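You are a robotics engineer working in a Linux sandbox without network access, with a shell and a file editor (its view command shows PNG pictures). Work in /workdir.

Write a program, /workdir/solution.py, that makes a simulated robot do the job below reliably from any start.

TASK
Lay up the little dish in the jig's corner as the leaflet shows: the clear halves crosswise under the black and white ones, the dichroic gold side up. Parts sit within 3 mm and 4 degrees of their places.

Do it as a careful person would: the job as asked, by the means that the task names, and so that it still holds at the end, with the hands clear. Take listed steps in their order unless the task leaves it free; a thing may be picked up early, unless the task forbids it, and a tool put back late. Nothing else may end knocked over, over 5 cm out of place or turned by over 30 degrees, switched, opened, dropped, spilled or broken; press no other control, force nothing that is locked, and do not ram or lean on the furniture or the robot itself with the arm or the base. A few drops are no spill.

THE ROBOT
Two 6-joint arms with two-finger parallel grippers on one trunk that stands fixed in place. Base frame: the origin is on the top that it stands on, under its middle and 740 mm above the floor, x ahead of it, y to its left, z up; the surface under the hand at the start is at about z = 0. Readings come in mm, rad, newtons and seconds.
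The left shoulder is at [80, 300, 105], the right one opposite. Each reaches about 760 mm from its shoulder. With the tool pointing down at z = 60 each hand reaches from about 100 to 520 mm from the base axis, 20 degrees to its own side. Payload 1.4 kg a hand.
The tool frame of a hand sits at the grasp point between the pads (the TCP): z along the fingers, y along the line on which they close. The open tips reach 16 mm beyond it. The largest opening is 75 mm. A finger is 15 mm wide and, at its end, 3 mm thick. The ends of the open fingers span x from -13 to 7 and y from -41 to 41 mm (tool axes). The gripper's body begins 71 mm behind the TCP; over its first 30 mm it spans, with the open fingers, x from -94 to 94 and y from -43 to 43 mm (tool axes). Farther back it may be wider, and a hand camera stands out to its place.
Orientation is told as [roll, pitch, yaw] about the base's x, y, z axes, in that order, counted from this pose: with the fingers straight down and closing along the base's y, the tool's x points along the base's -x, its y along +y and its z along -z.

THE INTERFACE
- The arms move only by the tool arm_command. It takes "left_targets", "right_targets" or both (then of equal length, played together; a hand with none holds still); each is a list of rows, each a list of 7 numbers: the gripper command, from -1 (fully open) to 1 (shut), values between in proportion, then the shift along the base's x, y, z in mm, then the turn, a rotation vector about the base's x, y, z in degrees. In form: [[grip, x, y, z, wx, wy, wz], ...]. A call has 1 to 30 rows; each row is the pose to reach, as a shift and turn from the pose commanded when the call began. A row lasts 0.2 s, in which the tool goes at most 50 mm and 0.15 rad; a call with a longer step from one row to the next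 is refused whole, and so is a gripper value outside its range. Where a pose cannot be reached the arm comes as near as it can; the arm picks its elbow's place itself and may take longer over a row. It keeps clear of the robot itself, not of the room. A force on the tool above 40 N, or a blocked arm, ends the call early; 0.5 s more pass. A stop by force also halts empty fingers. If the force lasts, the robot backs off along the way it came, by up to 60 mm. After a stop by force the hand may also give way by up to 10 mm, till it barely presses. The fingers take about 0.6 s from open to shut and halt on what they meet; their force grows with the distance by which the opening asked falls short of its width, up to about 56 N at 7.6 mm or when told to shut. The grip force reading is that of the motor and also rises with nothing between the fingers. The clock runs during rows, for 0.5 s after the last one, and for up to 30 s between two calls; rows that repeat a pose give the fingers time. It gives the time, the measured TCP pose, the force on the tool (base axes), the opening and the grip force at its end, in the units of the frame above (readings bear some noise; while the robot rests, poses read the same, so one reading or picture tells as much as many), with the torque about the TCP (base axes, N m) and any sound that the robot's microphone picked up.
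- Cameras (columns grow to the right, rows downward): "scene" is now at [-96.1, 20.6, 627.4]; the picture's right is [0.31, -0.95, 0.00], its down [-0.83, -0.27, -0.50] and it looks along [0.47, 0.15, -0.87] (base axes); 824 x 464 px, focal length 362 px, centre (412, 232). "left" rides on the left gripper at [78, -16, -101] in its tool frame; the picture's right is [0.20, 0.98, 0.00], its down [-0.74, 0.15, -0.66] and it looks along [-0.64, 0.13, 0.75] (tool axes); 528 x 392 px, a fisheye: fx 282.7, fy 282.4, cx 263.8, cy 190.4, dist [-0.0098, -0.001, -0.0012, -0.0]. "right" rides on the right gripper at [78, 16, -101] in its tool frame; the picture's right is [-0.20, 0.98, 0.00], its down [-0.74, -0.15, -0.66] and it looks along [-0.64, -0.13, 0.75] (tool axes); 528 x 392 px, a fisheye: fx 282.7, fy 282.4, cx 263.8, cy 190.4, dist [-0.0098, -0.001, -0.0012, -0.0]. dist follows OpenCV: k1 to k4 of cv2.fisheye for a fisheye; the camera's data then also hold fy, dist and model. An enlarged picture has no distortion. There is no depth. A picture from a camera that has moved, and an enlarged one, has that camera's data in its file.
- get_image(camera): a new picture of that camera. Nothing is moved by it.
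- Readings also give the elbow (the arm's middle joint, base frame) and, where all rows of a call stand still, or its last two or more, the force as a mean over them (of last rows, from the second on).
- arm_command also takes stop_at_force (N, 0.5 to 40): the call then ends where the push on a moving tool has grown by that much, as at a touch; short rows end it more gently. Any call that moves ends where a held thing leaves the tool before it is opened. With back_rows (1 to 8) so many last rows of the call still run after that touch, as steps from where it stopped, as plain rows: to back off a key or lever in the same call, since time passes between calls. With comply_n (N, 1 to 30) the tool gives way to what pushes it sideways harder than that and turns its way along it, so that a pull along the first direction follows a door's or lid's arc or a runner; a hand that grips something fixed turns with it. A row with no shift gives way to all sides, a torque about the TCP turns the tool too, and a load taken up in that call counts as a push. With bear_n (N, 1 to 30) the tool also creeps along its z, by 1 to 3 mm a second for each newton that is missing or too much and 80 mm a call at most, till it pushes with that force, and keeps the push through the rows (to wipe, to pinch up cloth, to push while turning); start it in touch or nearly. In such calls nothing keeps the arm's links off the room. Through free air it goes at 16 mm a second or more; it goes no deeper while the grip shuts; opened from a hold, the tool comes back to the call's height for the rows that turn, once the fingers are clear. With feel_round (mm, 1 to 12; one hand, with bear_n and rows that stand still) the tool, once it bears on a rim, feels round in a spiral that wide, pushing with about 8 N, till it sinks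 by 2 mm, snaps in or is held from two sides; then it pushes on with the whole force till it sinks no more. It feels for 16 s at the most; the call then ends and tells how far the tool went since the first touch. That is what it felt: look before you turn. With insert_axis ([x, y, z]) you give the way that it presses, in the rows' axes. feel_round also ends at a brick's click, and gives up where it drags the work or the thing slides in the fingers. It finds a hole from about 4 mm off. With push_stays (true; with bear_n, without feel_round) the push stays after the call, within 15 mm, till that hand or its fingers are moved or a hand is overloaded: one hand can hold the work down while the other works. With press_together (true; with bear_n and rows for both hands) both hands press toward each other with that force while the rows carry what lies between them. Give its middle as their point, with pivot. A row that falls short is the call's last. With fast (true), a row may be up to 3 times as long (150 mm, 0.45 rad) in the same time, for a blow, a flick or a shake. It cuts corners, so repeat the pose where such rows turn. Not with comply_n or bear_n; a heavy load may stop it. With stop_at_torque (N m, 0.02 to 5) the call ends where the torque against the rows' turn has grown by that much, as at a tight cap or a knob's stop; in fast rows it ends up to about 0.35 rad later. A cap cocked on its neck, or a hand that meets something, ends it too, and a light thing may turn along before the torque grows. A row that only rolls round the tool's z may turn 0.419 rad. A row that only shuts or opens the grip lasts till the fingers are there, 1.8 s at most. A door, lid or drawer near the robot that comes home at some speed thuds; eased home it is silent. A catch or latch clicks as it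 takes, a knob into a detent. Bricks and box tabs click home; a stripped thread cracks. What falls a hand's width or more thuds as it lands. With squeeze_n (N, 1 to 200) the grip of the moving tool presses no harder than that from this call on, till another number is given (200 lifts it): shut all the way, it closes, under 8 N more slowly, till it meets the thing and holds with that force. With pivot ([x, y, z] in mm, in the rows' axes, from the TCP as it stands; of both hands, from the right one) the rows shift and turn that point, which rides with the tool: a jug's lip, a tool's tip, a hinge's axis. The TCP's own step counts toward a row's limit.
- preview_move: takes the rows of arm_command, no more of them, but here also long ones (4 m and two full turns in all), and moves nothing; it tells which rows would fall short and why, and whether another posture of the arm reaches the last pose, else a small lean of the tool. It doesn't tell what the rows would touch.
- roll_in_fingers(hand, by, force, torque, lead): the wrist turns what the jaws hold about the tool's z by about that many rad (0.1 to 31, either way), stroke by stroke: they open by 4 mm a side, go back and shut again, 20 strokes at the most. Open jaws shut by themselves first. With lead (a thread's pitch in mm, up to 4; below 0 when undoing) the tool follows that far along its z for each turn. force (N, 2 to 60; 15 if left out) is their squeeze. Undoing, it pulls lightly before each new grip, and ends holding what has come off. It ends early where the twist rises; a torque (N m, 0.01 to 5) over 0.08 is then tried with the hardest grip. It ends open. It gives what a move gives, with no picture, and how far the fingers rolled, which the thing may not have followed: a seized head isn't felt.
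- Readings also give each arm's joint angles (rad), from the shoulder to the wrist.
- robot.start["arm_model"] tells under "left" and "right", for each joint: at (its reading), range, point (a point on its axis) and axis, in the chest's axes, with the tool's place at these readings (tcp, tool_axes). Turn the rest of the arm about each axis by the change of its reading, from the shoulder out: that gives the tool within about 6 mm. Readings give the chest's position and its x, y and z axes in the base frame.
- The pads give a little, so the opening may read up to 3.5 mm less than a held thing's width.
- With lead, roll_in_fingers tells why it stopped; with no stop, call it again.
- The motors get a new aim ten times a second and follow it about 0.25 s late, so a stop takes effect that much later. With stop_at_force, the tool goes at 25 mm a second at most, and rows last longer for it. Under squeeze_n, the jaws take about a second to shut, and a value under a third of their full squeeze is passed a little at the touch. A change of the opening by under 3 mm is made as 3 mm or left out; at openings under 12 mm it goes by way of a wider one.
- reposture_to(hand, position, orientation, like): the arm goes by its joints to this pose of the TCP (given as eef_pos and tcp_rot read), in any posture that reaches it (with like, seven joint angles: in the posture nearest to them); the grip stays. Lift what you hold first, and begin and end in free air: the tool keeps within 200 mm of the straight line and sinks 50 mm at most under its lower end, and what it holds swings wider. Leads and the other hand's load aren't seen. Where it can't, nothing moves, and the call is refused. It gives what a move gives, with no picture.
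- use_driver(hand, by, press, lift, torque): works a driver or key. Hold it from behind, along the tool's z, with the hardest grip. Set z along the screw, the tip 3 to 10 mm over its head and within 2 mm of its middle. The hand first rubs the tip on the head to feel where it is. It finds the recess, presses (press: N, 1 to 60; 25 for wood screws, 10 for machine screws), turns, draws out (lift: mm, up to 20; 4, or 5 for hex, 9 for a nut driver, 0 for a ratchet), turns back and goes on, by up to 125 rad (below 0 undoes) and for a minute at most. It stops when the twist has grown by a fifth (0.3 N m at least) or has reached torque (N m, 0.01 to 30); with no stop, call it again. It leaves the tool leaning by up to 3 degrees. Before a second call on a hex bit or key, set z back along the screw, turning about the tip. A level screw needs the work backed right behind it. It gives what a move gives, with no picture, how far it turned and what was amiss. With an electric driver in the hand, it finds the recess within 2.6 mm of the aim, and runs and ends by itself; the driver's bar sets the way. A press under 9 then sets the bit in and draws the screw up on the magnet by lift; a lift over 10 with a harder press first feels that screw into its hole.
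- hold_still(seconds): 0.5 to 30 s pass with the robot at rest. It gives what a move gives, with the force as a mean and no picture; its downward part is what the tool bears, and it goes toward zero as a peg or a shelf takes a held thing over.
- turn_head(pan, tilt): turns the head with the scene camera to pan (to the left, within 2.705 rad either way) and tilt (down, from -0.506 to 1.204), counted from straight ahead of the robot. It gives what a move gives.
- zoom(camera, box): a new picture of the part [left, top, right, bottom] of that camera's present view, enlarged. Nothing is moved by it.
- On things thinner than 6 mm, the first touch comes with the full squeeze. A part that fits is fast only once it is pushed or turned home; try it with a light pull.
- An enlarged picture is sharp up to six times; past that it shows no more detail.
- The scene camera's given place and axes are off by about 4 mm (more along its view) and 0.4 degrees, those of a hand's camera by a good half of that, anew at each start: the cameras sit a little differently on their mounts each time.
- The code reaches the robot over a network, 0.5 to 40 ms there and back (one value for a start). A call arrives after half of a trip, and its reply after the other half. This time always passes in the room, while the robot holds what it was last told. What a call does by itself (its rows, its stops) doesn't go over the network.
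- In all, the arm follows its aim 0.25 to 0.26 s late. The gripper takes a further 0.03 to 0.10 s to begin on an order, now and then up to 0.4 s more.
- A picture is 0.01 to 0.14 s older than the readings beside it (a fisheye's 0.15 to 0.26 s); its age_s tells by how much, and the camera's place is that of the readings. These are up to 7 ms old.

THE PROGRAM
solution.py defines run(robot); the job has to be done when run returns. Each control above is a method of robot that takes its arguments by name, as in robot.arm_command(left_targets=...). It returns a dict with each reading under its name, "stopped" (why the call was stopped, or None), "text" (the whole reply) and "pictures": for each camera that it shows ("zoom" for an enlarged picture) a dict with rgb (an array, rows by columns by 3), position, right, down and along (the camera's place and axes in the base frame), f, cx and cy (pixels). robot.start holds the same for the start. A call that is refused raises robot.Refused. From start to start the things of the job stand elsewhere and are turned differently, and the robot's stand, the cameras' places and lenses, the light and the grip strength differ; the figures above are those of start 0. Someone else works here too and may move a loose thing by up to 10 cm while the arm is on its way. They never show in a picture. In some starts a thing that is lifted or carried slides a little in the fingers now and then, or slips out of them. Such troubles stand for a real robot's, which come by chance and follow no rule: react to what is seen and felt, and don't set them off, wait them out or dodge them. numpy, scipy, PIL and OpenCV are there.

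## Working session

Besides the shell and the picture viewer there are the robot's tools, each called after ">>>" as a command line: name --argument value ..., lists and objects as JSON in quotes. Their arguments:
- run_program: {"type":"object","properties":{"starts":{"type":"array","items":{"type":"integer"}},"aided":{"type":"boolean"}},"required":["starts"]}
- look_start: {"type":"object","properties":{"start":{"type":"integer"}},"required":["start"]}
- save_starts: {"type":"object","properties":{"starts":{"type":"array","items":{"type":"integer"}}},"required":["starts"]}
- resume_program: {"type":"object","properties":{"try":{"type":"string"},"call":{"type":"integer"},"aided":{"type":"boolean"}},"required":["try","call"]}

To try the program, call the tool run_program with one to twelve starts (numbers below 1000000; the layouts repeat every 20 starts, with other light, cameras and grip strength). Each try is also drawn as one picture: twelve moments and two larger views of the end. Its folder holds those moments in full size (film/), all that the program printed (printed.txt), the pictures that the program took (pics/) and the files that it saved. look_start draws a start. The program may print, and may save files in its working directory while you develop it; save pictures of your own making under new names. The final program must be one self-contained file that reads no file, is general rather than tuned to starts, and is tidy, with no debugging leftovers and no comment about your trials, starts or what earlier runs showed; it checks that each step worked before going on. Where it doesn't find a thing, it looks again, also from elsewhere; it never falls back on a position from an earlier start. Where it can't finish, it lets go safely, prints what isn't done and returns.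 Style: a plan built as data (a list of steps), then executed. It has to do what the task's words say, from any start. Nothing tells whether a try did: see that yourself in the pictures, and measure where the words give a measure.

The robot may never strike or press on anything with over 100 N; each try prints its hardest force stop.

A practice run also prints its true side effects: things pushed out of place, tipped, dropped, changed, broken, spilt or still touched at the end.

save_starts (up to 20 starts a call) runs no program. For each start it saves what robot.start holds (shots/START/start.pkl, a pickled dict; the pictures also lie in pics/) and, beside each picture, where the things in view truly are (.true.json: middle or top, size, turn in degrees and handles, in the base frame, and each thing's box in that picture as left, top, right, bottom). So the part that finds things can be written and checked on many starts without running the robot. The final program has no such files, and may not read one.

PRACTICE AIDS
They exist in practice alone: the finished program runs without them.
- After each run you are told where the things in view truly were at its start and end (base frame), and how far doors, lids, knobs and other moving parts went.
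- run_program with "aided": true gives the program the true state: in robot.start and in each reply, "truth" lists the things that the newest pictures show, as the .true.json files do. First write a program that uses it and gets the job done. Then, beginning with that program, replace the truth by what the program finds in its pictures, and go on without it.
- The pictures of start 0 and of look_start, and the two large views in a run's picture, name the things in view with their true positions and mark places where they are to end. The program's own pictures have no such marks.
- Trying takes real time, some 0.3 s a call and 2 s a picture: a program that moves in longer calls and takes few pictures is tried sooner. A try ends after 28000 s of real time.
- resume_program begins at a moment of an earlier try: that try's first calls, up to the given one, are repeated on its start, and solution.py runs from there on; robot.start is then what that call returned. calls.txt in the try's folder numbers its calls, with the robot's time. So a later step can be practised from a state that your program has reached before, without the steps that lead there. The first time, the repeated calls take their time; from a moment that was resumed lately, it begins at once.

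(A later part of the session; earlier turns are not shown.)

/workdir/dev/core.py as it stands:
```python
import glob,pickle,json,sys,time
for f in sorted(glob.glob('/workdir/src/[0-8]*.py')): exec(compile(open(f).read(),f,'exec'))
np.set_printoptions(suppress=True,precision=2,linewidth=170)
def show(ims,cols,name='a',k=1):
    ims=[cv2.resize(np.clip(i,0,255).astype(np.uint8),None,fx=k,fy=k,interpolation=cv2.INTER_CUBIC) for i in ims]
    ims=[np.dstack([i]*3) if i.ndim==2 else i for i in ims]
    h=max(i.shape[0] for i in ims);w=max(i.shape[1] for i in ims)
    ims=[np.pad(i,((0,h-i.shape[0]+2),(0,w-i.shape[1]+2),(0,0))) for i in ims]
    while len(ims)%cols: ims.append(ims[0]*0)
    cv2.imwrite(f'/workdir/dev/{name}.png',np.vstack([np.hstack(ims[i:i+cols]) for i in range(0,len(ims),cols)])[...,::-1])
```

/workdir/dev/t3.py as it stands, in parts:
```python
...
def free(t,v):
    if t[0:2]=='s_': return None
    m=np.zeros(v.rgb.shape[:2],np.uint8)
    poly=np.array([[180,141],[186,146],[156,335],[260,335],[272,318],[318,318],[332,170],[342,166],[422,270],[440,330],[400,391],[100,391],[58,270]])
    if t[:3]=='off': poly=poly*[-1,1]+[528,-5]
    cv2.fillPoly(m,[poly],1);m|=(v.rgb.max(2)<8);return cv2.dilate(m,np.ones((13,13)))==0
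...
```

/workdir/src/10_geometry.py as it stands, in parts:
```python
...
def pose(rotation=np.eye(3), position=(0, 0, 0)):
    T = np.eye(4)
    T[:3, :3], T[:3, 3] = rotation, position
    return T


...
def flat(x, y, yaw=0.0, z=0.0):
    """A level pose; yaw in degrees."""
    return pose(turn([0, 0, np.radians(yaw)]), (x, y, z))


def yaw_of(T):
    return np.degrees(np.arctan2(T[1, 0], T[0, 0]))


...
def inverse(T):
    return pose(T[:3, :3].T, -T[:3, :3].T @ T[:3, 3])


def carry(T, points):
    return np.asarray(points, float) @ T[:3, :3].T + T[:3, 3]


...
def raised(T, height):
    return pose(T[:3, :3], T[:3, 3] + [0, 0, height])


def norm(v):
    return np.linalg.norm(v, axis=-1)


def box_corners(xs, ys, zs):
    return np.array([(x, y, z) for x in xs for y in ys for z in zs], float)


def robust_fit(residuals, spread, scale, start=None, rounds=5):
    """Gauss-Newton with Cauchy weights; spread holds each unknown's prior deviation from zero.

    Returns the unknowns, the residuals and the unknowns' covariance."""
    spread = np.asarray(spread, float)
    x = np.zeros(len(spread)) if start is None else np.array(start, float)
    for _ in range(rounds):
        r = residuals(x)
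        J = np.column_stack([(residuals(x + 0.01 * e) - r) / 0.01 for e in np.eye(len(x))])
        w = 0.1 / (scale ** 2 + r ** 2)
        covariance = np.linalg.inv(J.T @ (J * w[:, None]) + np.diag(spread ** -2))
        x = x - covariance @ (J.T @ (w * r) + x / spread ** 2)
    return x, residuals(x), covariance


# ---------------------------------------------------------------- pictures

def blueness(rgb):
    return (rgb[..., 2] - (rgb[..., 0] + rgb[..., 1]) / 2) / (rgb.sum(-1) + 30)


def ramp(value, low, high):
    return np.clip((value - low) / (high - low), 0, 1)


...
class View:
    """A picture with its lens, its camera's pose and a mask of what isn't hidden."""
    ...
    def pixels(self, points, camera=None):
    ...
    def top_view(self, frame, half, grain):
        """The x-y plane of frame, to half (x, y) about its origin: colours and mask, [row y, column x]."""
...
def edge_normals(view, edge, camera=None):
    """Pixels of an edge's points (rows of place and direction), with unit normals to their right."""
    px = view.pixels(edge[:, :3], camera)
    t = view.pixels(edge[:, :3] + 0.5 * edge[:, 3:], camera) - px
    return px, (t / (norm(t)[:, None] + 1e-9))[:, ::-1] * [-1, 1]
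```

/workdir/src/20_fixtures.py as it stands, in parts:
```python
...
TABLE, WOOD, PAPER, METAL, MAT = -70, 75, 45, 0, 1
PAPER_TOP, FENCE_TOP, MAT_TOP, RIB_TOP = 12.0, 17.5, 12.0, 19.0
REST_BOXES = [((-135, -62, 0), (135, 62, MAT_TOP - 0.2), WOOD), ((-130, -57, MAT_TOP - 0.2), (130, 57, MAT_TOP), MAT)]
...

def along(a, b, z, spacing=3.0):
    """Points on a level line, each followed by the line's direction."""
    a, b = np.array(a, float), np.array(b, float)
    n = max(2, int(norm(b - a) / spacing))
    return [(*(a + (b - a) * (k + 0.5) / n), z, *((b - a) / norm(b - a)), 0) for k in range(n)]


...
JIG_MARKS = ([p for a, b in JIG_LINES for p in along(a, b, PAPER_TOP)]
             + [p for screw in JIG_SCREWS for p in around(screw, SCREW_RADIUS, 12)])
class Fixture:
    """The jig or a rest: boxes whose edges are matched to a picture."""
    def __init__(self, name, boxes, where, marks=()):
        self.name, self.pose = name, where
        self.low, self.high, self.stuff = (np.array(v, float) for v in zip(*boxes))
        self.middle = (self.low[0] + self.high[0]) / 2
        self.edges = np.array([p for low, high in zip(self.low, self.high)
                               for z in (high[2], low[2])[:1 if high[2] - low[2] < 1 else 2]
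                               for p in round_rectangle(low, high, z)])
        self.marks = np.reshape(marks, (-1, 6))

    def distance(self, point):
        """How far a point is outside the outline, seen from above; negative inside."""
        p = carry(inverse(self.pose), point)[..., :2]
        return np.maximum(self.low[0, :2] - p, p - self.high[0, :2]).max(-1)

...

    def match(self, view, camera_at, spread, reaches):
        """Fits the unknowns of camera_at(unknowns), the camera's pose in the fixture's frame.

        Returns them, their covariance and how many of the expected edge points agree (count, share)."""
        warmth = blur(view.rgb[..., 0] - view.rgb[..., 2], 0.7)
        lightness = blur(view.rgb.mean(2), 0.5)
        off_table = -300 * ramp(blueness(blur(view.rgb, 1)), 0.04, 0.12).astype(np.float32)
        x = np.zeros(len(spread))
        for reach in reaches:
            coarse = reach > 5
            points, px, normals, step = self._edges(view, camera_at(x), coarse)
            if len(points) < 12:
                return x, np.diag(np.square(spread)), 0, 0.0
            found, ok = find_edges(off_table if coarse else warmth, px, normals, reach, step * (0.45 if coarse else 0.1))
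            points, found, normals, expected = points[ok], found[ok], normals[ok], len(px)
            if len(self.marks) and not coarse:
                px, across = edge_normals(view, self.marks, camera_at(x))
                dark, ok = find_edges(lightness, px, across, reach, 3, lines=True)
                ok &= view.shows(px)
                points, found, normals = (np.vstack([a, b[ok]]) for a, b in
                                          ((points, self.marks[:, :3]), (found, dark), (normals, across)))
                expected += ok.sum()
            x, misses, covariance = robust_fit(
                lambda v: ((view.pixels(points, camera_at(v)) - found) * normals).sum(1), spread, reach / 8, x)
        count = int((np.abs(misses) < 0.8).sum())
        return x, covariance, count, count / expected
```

View /workdir/start0/pics/000_scene.png

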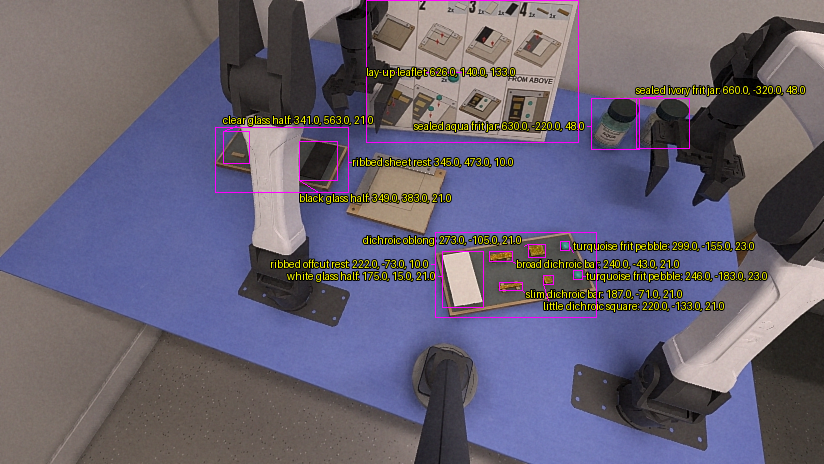

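```bash
cd /workdir && cat > dev/v1.py <<'E'
exec(open('dev/core.py').read())
L=dict(pickle.load(open('runs/005_start15/log.pkl','rb')))
print([ (t,list(L[t]['pics'])) for t in L])
ims=[list(L[t]['pics'].values())[0]['rgb'] for t in ['jig0','jig4','jig8','sheet0','sheet2','sheet5','off0','off4','off8']]
show(ims,3)
E
python3 dev/v1.py; ls runs; ls runs/005_start15/pics | head -50; cat shots/0/pics/000_scene.true.json | python3 -c "
import json,sys
for t in json.load(sys.stdin)['things']: print(t)"
```

```text
[('start', ['scene', 'right', 'left']), ('jig0', ['left']), ('jig1', ['left']), ('jig2', ['left']), ('jig3', ['left']), ('jig4', ['left']), ('jig5', ['left']), ('jig6', ['left']), ('jig7', ['left']), ('jig8', ['left']), ('sheet0', ['left']), ('sheet1', ['left']), ('sheet2', ['left']), ('sheet3', ['left']), ('sheet4', ['left']), ('sheet5', ['left']), ('f0', ['zoom']), ('f1', ['zoom']), ('f2', ['zoom']), ('f3', ['zoom']), ('f4', ['zoom']), ('off0', ['right']), ('off1', ['right']), ('off2', ['right']), ('off3', ['right']), ('off4', ['right']), ('off5', ['right']), ('off6', ['right']), ('off7', ['right']), ('off8', ['right']), ('s_jig', ['zoom']), ('s_sheet', ['zoom']), ('s_off', ['zoom'])]
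002_start15
003_start15
004_start15
005_start15
006_start15
006_start2
000_left.json
000_left.png
000_right.json
000_right.png
000_scene.json
000_scene.png
003_left.json
003_left.png
006_left.json
006_left.png
008_left.json
008_left.png
010_left.json
010_left.png
013_left.json
013_left.png
015_left.json
015_left.png
018_left.json
018_left.png
020_left.json
020_left.png
022_left.json
022_left.png
026_left.json
026_left.png
028_left.json
028_left.png
030_left.json
030_left.png
033_left.json
033_left.png
035_left.json
035_left.png
038_left.json
038_left.png
041_zoom.json
041_zoom.png
043_zoom.json
043_zoom.png
046_zoom.json
046_zoom.png
048_zoom.json
048_zoom.png
053_zoom.json
053_zoom.png
057_right.json
057_right.png
060_right.json
060_right.png
{'name': 'clear glass half', 'centre': [341.0, 563.0, 21.0], 'size': [50.0, 100.0, 3.0], 'yaw': -87.0, 'tilt': 0, 'foot_top_z': [19.0, 22.0], 'box': [223, 131, 249, 163]}
{'name': 'clear glass half', 'centre': [345.0, 473.0, 21.0], 'size': [50.0, 100.0, 3.0], 'yaw': -87.0, 'tilt': 0, 'foot_top_z': [19.0, 22.0]}
{'name': 'black glass half', 'centre': [349.0, 383.0, 21.0], 'size': [50.0, 100.0, 3.0], 'yaw': -87.0, 'tilt': 0, 'foot_top_z': [19.0, 22.0], 'box': [299, 141, 337, 180]}
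{'name': 'white glass half', 'centre': [175.0, 15.0, 21.0], 'size': [50.0, 100.0, 3.0], 'yaw': -62.0, 'tilt': 0, 'foot_top_z': [19.0, 22.0], 'box': [442, 251, 483, 307]}
{'name': 'broad dichroic bar', 'centre': [240.0, -43.0, 21.0], 'size': [42.0, 12.0, 3.0], 'yaw': -62.0, 'tilt': 0, 'foot_top_z': [19.0, 22.0], 'box': [489, 251, 512, 261]}
{'name': 'slim dichroic bar', 'centre': [187.0, -71.0, 21.0], 'size': [42.0, 6.0, 3.0], 'yaw': -62.0, 'tilt': 0, 'foot_top_z': [19.0, 22.0], 'box': [499, 282, 522, 290]}
{'name': 'dichroic oblong', 'centre': [273.0, -105.0, 21.0], 'size': [27.0, 21.0, 3.0], 'yaw': -62.0, 'tilt': 0, 'foot_top_z': [19.0, 22.0], 'box': [528, 244, 545, 257]}
{'name': 'little dichroic square', 'centre': [220.0, -133.0, 21.0], 'size': [14.0, 14.0, 3.0], 'yaw': -62.0, 'tilt': 0, 'foot_top_z': [19.0, 22.0], 'box': [543, 275, 553, 284]}
{'name': 'turquoise frit pebble', 'centre': [299.0, -155.0, 23.0], 'size': [16.0, 16.0, 9.0], 'yaw': -62.0, 'tilt': 0, 'foot_top_z': [19.0, 28.0], 'box': [560, 241, 569, 250]}
{'name': 'turquoise frit pebble', 'centre': [246.0, -183.0, 23.0], 'size': [16.0, 16.0, 9.0], 'yaw': -62.0, 'tilt': 0, 'foot_top_z': [19.0, 28.0], 'box': [573, 270, 582, 279]}
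{'name': 'ribbed sheet rest', 'centre': [345.0, 473.0, 10.0], 'size': [270.0, 124.0, 19.0], 'yaw': -87.0, 'tilt': 0, 'foot_top_z': [0.0, 19.0], 'box': [215, 127, 348, 192]}
{'name': 'sealed aqua frit jar', 'centre': [630.0, -220.0, 48.0], 'size': [68.0, 68.0, 95.0], 'yaw': -102.0, 'tilt': 0, 'foot_top_z': [0.0, 95.0], 'box': [591, 98, 639, 149]}
{'name': 'lay-up leaflet', 'centre': [626.0, 140.0, 133.0], 'size': [420.0, 193.0, 265.0], 'yaw': -79.0, 'tilt': 0, 'foot_top_z': [0.0, 265.0], 'box': [366, 0, 578, 142]}
{'name': 'sealed ivory frit jar', 'centre': [660.0, -320.0, 48.0], 'size': [68.0, 68.0, 95.0], 'yaw': -82.0, 'tilt': 0, 'foot_top_z': [0.0, 95.0], 'box': [636, 98, 689, 148]}
{'name': 'ribbed offcut rest', 'centre': [222.0, -73.0, 10.0], 'size': [270.0, 124.0, 19.0], 'yaw': -62.0, 'tilt': 0, 'foot_top_z': [0.0, 19.0], 'box': [435, 232, 596, 317]}
```

View /workdir/dev/a.png

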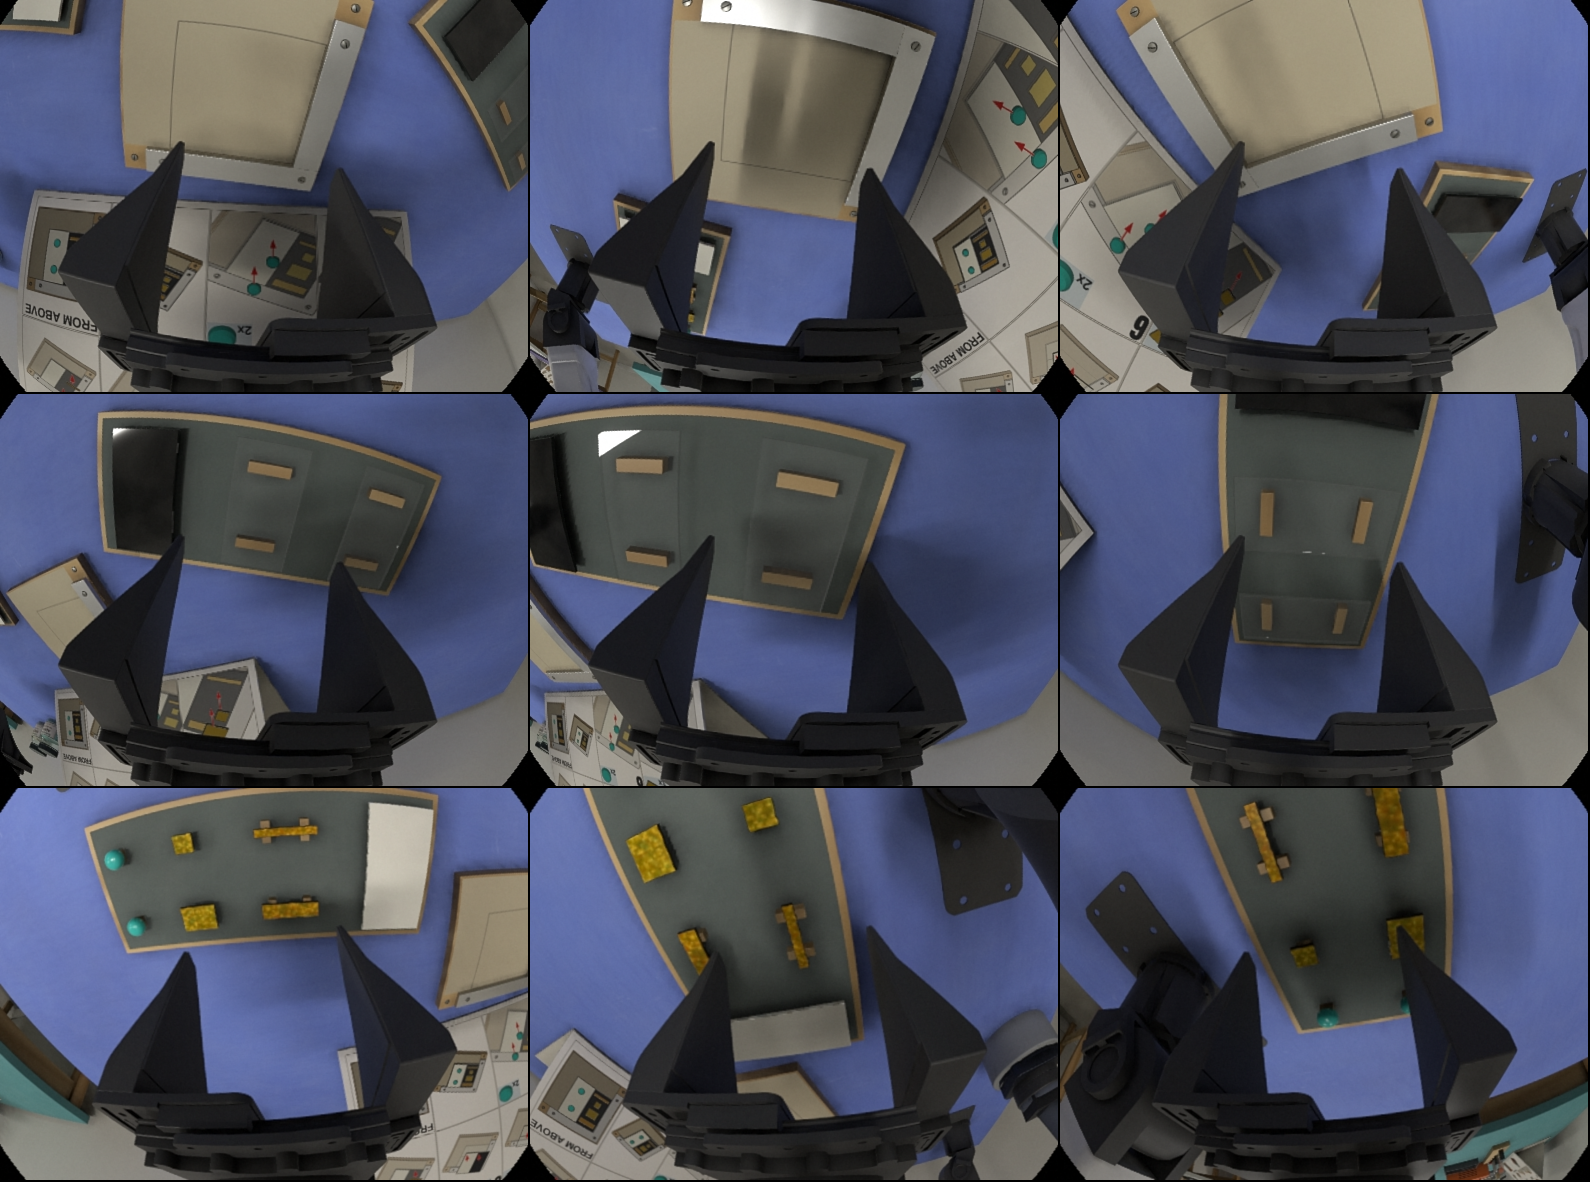

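```bash
cd /workdir && ls runs/002_start15/pics runs/003_start15/pics runs/004_start15/pics pics | head -80
```

```text
pics:

runs/002_start15/pics:
000_left.json
000_left.png
000_right.json
000_right.png
000_scene.json
000_scene.png
001_zoom.json
001_zoom.png
002_zoom.json
002_zoom.png
003_zoom.json
003_zoom.png
004_zoom.json
004_zoom.png
005_zoom.json
005_zoom.png
006_zoom.json
006_zoom.png
007_zoom.json
007_zoom.png
008_zoom.json
008_zoom.png
009_zoom.json
009_zoom.png

runs/003_start15/pics:
000_left.json
000_left.png
000_right.json
000_right.png
000_scene.json
000_scene.png

runs/004_start15/pics:
000_left.json
000_left.png
000_right.json
000_right.png
000_scene.json
000_scene.png
005_left.json
005_left.png
006_zoom.json
006_zoom.png
007_zoom.json
007_zoom.png
010_left.json
010_left.png
011_zoom.json
011_zoom.png
012_zoom.json
012_zoom.png
088_left.json
088_left.png
089_zoom.json
089_zoom.png
090_zoom.json
090_zoom.png
092_left.json
092_left.png
093_zoom.json
093_zoom.png
094_zoom.json
094_zoom.png
```

```bash
cd /workdir && cat > dev/v1.py <<'E'
exec(open('dev/core.py').read())
ims=[cv2.imread(f'runs/002_start15/pics/00{k}_zoom.png')[...,::-1] for k in range(1,10)]
show(ims,3,k=.65)
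E
python3 dev/v1.py
```

```text
(no output)
```

View /workdir/dev/a.png

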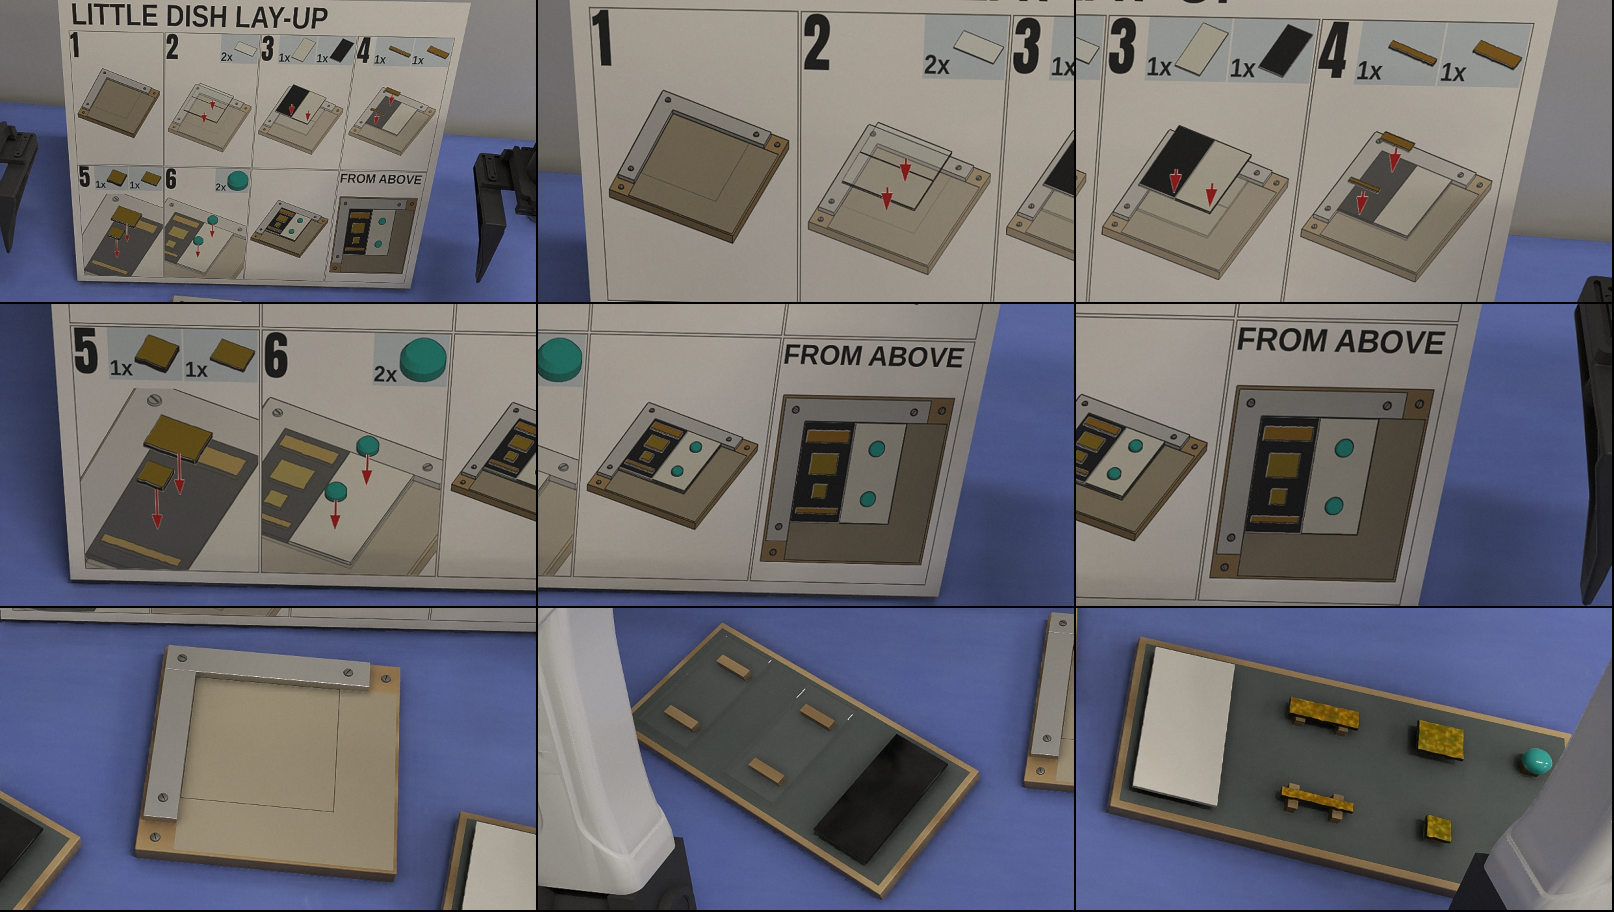

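```bash
cd /workdir && python3 - <<'E'
import re
p='src/10_geometry.py';s=open(p).read()
a=s.index('def robust_fit');b=s.index('# ---------------------------------------------------------------- pictures')
s=s[:a]+'''def spread(*deviations):
    return np.diag(np.square(np.hstack(deviations), dtype=float))


def robust_fit(residuals, prior, scale, start=None, rounds=5):
    """Gauss-Newton with Cauchy weights; prior is the unknowns' covariance about zero.

    Returns the unknowns, the residuals and the unknowns' covariance."""
    x, pull = np.zeros(len(prior)) if start is None else start, np.linalg.inv(prior)
    for _ in range(rounds):
        r = residuals(x)
        J = np.column_stack([(residuals(x + 0.01 * e) - r) / 0.01 for e in np.eye(len(x))])
        w = 0.1 / (scale ** 2 + r ** 2)
        covariance = np.linalg.inv(J.T @ (J * w[:, None]) + pull)
        x = x - covariance @ (J.T @ (w * r) + pull @ x)
    return x, residuals(x), covariance


'''+s[b:]
s+='''

def outline(view, corners, camera=None, spacing=2.5):
    """Points on the outline of a convex body's picture, with their outward normals in the picture."""
    px = view.pixels(corners, camera)
    ring = cv2.convexHull(px.astype(np.float32), returnPoints=False).ravel()
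    edge = []
    for a, b in zip(corners[ring], corners[np.roll(ring, -1)]):
        n = max(1, int(norm(b - a) / spacing))
        edge += [(*(a + (b - a) * (k + 0.5) / n), *((b - a) / norm(b - a))) for k in range(n)]
    edge = np.array(edge)
    at, normals = edge_normals(view, edge, camera)
    return edge[:, :3], normals * np.sign(((at - px.mean(0)) * normals).sum(1))[:, None]


'''
open(p,'w').write(s.replace('\n\n\n\n','\n\n\n'))
p='src/20_fixtures.py';s=open(p).read()
a=s.index('PAPER_TOP, FENCE_TOP');b=s.index('def along')
s=s[:a]+'''PAPER_TOP, FENCE_TOP, MAT_TOP, RIB_TOP = 12.0, 17.4, 12.0, 19.0
REST_BOXES = [((-135, -62, 0.5), (135, 62, MAT_TOP - 0.2), WOOD), ((-130, -57, MAT_TOP - 0.2), (130, 57, MAT_TOP), MAT)]
# The jig's origin is the fence's inner corner; x runs along one fence, -y along the other.
JIG_BOXES = [((-24.6, -142.5, 0.5), (142.5, 24.6, PAPER_TOP - 0.2), WOOD),
             ((0, -140, PAPER_TOP - 0.2), (140, 0, PAPER_TOP), PAPER),
             ((-21.7, 0, PAPER_TOP - 0.2), (120.5, 21.7, FENCE_TOP), METAL),
             ((-21.7, -120.5, PAPER_TOP - 0.2), (0, 0, FENCE_TOP), METAL)]
JIG_LINES = [((100.8, 0), (100.8, -100.8)), ((0, -100.8), (100.8, -100.8))]
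JIG_SCREWS = [(-10.6, 10.6, 17.9), (105.5, 10.6, 17.9), (-10.6, -105.5, 17.9), (132.5, 12.7, 12.3), (-12.7, -132.5, 12.3)]
SCREW_RADIUS = 2.9


'''+s[b:]
s=s.replace('camera_at, spread, reaches','camera_at, prior, reaches').replace('np.zeros(len(spread))','np.zeros(len(prior))').replace('np.diag(np.square(spread))','prior').replace('.sum(1), spread, reach','.sum(1), prior, reach')
open(p,'w').write(s)
E
cat > src/25_survey.py <<'E'
# ---------------------------------------------------------------- finding them with the head camera

TABLE_MIDDLE, TABLE_HALF, SURVEY_GRAIN = flat(300, 0, z=11), (260, 800), 2.0


def stuff_maps(rgb, seen):
    """How much each cell of a top view looks like table, wood, mat and paper."""
    blue = blueness(rgb)
    table, warm = ramp(blue, 0.04, 0.1) * seen, ramp(-blue, 0.035, 0.075) * seen
    level = rgb.sum(2) / np.median(rgb[table > 0.9].sum(1))
    return table, warm, (1 - table) * (1 - warm) * seen * ramp(-level, -0.95, -0.8), (1 - table) * seen * ramp(level, 0.95, 1.15)


def grid(half, grain, yaw):
    """The coordinates of a square kernel's cells in axes turned by yaw."""
    x, y = np.meshgrid(*[np.arange(-int(half / grain), int(half / grain) + 1) * grain] * 2)
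    c, s = np.cos(np.radians(yaw)), np.sin(np.radians(yaw))
    return c * x + s * y, c * y - s * x


def mean_over(mask):
    return (mask / mask.sum()).astype(np.float32)


def correlate(image, kernel):
    return cv2.filter2D(image.astype(np.float32), -1, kernel.astype(np.float32), borderType=cv2.BORDER_CONSTANT)


def jig_score(maps, yaw):
    table, warm, _, light = maps
    x, y = grid(135, SURVEY_GRAIN, yaw)
    d = np.maximum(abs(x), abs(y)) - 83.5
    board, paper, fence = mean_over(d < -1), mean_over((d < 0) & (x > -57) & (y < 57)), mean_over((d < 0) & ((x < -60) | (y > 60)))
    return (correlate(table, mean_over((d > 3) & (d < 12)) - 2 * board) + correlate(warm, 0.5 * paper - 0.3 * fence)
            + correlate(light, 0.5 * board))


def rest_score(maps, yaw):
    table, warm, dark, _ = maps
    x, y = grid(165, SURVEY_GRAIN, yaw)
    d = np.maximum(abs(x) - 135, abs(y) - 62)
    board = mean_over(d < -1)
    return (correlate(table, mean_over((d > 3) & (d < 12)) - 2 * board) + correlate(warm, mean_over((d < 0) & (d > -5)) - 0.5 * board)
            + correlate(dark, 0.5 * mean_over(d < -6)))


def peaks(scores, yaws, frame, grain, apart, count):
    """The best poses in a stack of score maps (one a yaw, centred on frame), with their scores."""
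    best, found = scores.max(0), []
    for _ in range(count):
        row, column = np.unravel_index(best.argmax(), best.shape)
        x, y = (np.array([column, row]) - np.array(best.shape[::-1]) // 2) * grain
        found.append((frame @ flat(x, y, yaws[scores[:, row, column].argmax()]), best[row, column]))
        cv2.circle(best, (int(column), int(row)), int(apart / grain), -99, -1)
    return found


def guess_fixtures(view):
    """Likely jigs and rests in a picture of the whole table, the best first."""
    maps = stuff_maps(*view.top_view(TABLE_MIDDLE, TABLE_HALF, SURVEY_GRAIN))
    ground, guesses = raised(TABLE_MIDDLE, -TABLE_MIDDLE[2, 3]), []
    for name, boxes, marks, score, yaws, count in (("jig", JIG_BOXES, JIG_MARKS, jig_score, range(0, 360, 5), 2),
                                                   ("rest", REST_BOXES, (), rest_score, range(0, 180, 4), 4)):
        scores = np.array([score(maps, yaw) for yaw in yaws])
        middle = flat(*np.add(*boxes[0][:2])[:2] / 2)
        guesses += [Fixture(name, boxes, where @ inverse(middle), marks)
                    for where, value in peaks(scores, yaws, ground, SURVEY_GRAIN, 110, count) if value > 0.7]
    return guesses


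def zoom_on(robot, view, points):
    """An enlarged picture of the part of the head camera's view that holds these points."""
    px, size = view.pixels(points), np.array(view.free.shape[::-1])
    half = size / 2 * np.clip((np.ptp(px, axis=0) / size).max(), 1 / 6, 1)
    centre = np.clip((px.min(0) + px.max(0)) / 2, half, size - half)
    return View(robot.zoom(camera="scene", box=[int(v) for v in (*(centre - half), *(centre + half))])["pictures"]["zoom"])


def find_fixtures(robot):
    """The jigs and rests in the head camera's view whose edges bear a closer look."""
    view, found = View(robot.get_image(camera="scene")["pictures"]["scene"]), []
    for guess in guess_fixtures(view):
        if any(other.distance(guess.centre) < 40 for other in found):
            continue
        close = zoom_on(robot, view, carry(guess.pose, box_corners(*zip(guess.low[0] - 25, guess.high[0] + 25))))
        x, _, count, share = guess.match(close, lambda v: inverse(guess.pose @ flat(*v)) @ close.pose,
                                         spread(8, 8, 4), (16, 8, 5, 4, 3), slack=1.6)
        guess.pose = guess.pose @ flat(*x)
        note("fixture", name=guess.name, at=guess.centre[:2], yaw=yaw_of(guess.pose), x=x, count=count, share=share)  #DEV
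        if count > 60 and share > 0.2:
            found.append(guess)
    return found


E
python3 - <<'E'
p='/workdir/src/20_fixtures.py';s=open(p).read()
s=s.replace('''    def distance(self''','''    @property
    def centre(self):
        return carry(self.pose, (self.low[0] + self.high[0]) / 2)

    def distance(self''').replace("        self.middle = (self.low[0] + self.high[0]) / 2\n","")
s=s.replace('prior, reaches):','prior, reaches, slack=0.8):').replace('np.abs(misses) < 0.8','np.abs(misses) < slack')
open(p,'w').write(s)
E
cat > dev/core.py <<'E'
import glob,pickle,json,sys,time
def note(*a,**k): pass
for f in sorted(glob.glob('/workdir/src/[0-7]*.py')): exec(compile(open(f).read(),f,'exec'))
np.set_printoptions(suppress=True,precision=2,linewidth=170)
def show(ims,cols,name='a',k=1):
    ims=[cv2.resize(np.clip(i,0,255).astype(np.uint8),None,fx=k,fy=k,interpolation=cv2.INTER_CUBIC) for i in ims]
    ims=[np.dstack([i]*3) if i.ndim==2 else i for i in ims]
    h=max(i.shape[0] for i in ims);w=max(i.shape[1] for i in ims)
    ims=[np.pad(i,((0,h-i.shape[0]+2),(0,w-i.shape[1]+2),(0,0))) for i in ims]
    while len(ims)%cols: ims.append(ims[0]*0)
    cv2.imwrite(f'/workdir/dev/{name}.png',np.vstack([np.hstack(ims[i:i+cols]) for i in range(0,len(ims),cols)])[...,::-1])
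E
cat > dev/t11.py <<'E'
exec(open('dev/core.py').read())
for i in range(20):
    s=pickle.load(open(f'shots/{i}/start.pkl','rb'));v=View(s['pictures']['scene']);t=time.time()
    tr={t['name']:t for t in json.load(open(f'shots/{i}/pics/000_scene.true.json'))['things']}
    G=guess_fixtures(v);out=[]
    for g in G:
        x,_,n,sh=g.match(v,lambda y:inverse(g.pose@flat(*y))@v.pose,spread(8,8,4),(6,4,3,2))
        g.pose=g.pose@flat(*x)
        d=min(norm(g.centre[:2]-tr[k]['centre'][:2]) for k in ('ribbed sheet rest','ribbed offcut rest'))
        out.append(f"{g.name[0]}({g.centre[0]:.0f},{g.centre[1]:.0f},{yaw_of(g.pose):.0f}) d{d:.0f} n{n} {sh:.2f}")
    lf=tr['lay-up leaflet'];LF=flat(*lf['centre'][:2],lf['yaw'])
    def clr(P): p=carry(inverse(LF),P);return np.hypot(np.maximum(abs(p[:,0])-210,0),np.maximum(abs(p[:,1])-96.5,0)).min()
    print(i,*out,'| leaflet gap',[int(clr(carry(g.pose,g.edges[:,:3]))) for g in G[:3]],round(time.time()-t,1))
E
python3 dev/t11.py
```

```text
0 j(329,190,-90) d283 n351 0.69 j(363,519,-177) d50 n82 0.20 r(221,-75,118) d2 n235 0.89 r(343,471,93) d3 n170 0.66 | leaflet gap [88, 119, 246] 4.7
1 j(337,43,-90) d244 n385 0.75 r(335,291,96) d9 n199 0.87 r(326,-261,114) d5 n248 0.96 r(347,172,96) d116 n102 0.55 r(324,398,96) d111 n97 0.37 | leaflet gap [69, 136, 95] 4.6
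2 j(328,-5,-90) d267 n340 0.66 j(246,422,-50) d146 n23 0.05 r(233,-254,96) d3 n221 0.85 r(315,298,118) d5 n170 0.65 r(244,-357,96) d102 n92 0.35 r(214,-736,0) d480 n90 0.35 | leaflet gap [53, 216, 173] 4.3
3 j(332,189,-90) d245 n266 0.52 j(308,448,11) d58 n60 0.13 r(223,-31,116) d4 n199 0.59 r(319,501,103) d4 n181 0.70 | leaflet gap [77, 67, 255] 4.4
4 j(333,95,-90) d229 n374 0.66 r(212,-97,114) d3 n250 0.96 r(275,389,81) d5 n150 0.58 | leaflet gap [34, 231, 66] 3.9
5 j(335,-9,-90) d244 n350 0.63 r(378,232,91) d4 n142 0.76 r(246,-293,65) d5 n136 0.74 r(196,-749,-0) d462 n90 0.35 r(306,-750,-0) d464 n86 0.33 | leaflet gap [94, 56, 185] 3.9
6 j(288,49,-90) d258 n386 0.75 j(531,26,94) d344 n109 0.26 r(331,-243,110) d9 n257 0.99 r(248,313,94) d11 n191 0.73 r(256,196,94) d108 n98 0.37 r(330,-738,0) d490 n0 0.00 | leaflet gap [58, 0, 108] 3.8Traceback (most recent call last):
  File "/workdir/dev/t11.py", line 11, in <module>
    lf=tr['lay-up leaflet'];LF=flat(*lf['centre'][:2],lf['yaw'])
       ~~^^^^^^^^^^^^^^^^^^
KeyError: 'lay-up leaflet'
```

```bash
cd /workdir && sed -i "s/lf=tr\['lay-up leaflet'\]/lf=tr.get('lay-up leaflet',dict(centre=[2000,0],yaw=0))/; s/for i in range(20)/for i in range(7,20)/" dev/t11.py && python3 dev/t11.py
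```

```text
7 j(341,-209,-90) d207 n365 0.78 r(193,-73,63) d7 n160 0.86 r(302,-536,71) d12 n173 0.67 | leaflet gap [1366, 1480, 1425] 4.1
8 j(331,43,-90) d253 n325 0.63 r(394,292,91) d3 n235 0.90 r(360,-253,106) d2 n251 0.97 r(205,-685,0) d457 n90 0.35 r(394,-734,0) d480 n0 0.00 | leaflet gap [60, 43, 113] 3.7
9 j(325,39,-90) d283 n303 0.59 r(248,-235,120) d4 n231 0.89 r(289,317,120) d7 n140 0.76 r(228,-689,0) d456 n90 0.40 r(430,-738,0) d535 n0 0.00 | leaflet gap [93, 132, 143] 3.6
10 j(324,202,-90) d250 n292 0.57 j(326,484,-50) d61 n19 0.05 r(184,-77,65) d14 n148 0.41 r(369,457,87) d12 n153 0.59 r(442,650,50) d213 n4 0.04 r(363,340,87) d108 n78 0.30 | leaflet gap [79, 67, 203] 3.6
11 j(333,186,-90) d271 n328 0.64 j(265,502,177) d53 n85 0.19 r(278,-86,88) d7 n224 0.86 r(242,452,87) d5 n177 0.68 | leaflet gap [81, 156, 160] 3.6
12 j(333,-6,-90) d289 n337 0.65 j(523,123,-76) d313 n55 0.12 r(249,272,72) d4 n233 0.90 r(319,-313,87) d3 n181 0.69 r(208,-735,0) d434 n90 0.35 r(318,-735,0) d420 n84 0.32 | leaflet gap [26, 0, 135] 3.8
13 j(328,-210,-90) d245 n265 0.56 r(200,-3,77) d4 n202 0.60 r(318,-477,100) d3 n204 0.79 | leaflet gap [1379, 1498, 1454] 3.6
14 j(292,46,-90) d257 n363 0.70 r(281,307,63) d11 n176 0.68 r(253,-275,118) d11 n181 0.70 r(320,-732,0) d460 n0 0.00 r(224,-683,-0) d405 n90 0.35 | leaflet gap [49, 44, 189] 3.6
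15 j(331,-10,-90) d271 n363 0.66 j(518,127,-81) d292 n38 0.09 r(259,259,63) d1 n247 0.95 r(218,-258,81) d2 n168 0.50 r(200,-369,81) d114 n37 0.11 r(322,-740,0) d495 n80 0.39 | leaflet gap [26, 0, 118] 3.6
16 j(339,-210,-90) d270 n284 0.61 j(507,-480,164) d207 n56 0.15 r(192,12,78) d6 n187 0.57 r(311,-512,100) d11 n157 0.61 | leaflet gap [1367, 1225, 1509] 3.8
17 j(333,144,-90) d291 n322 0.62 j(276,-92,171) d58 n121 0.30 r(245,-141,82) d1 n159 0.61 r(374,437,106) d6 n154 0.59 | leaflet gap [106, 182, 226] 3.7
18 j(335,39,-90) d260 n371 0.72 j(252,410,-54) d120 n12 0.03 r(380,-220,74) d4 n159 0.83 r(300,296,115) d5 n155 0.59 r(226,-692,-1) d498 n89 0.38 r(347,197,115) d113 n105 0.40 | leaflet gap [93, 157, 48] 3.6
19 j(340,142,-90) d275 n361 0.68 j(254,371,-19) d48 n104 0.28 r(203,-109,102) d6 n250 0.95 r(290,413,71) d9 n138 0.53 | leaflet gap [28, 121, 204] 3.9
```

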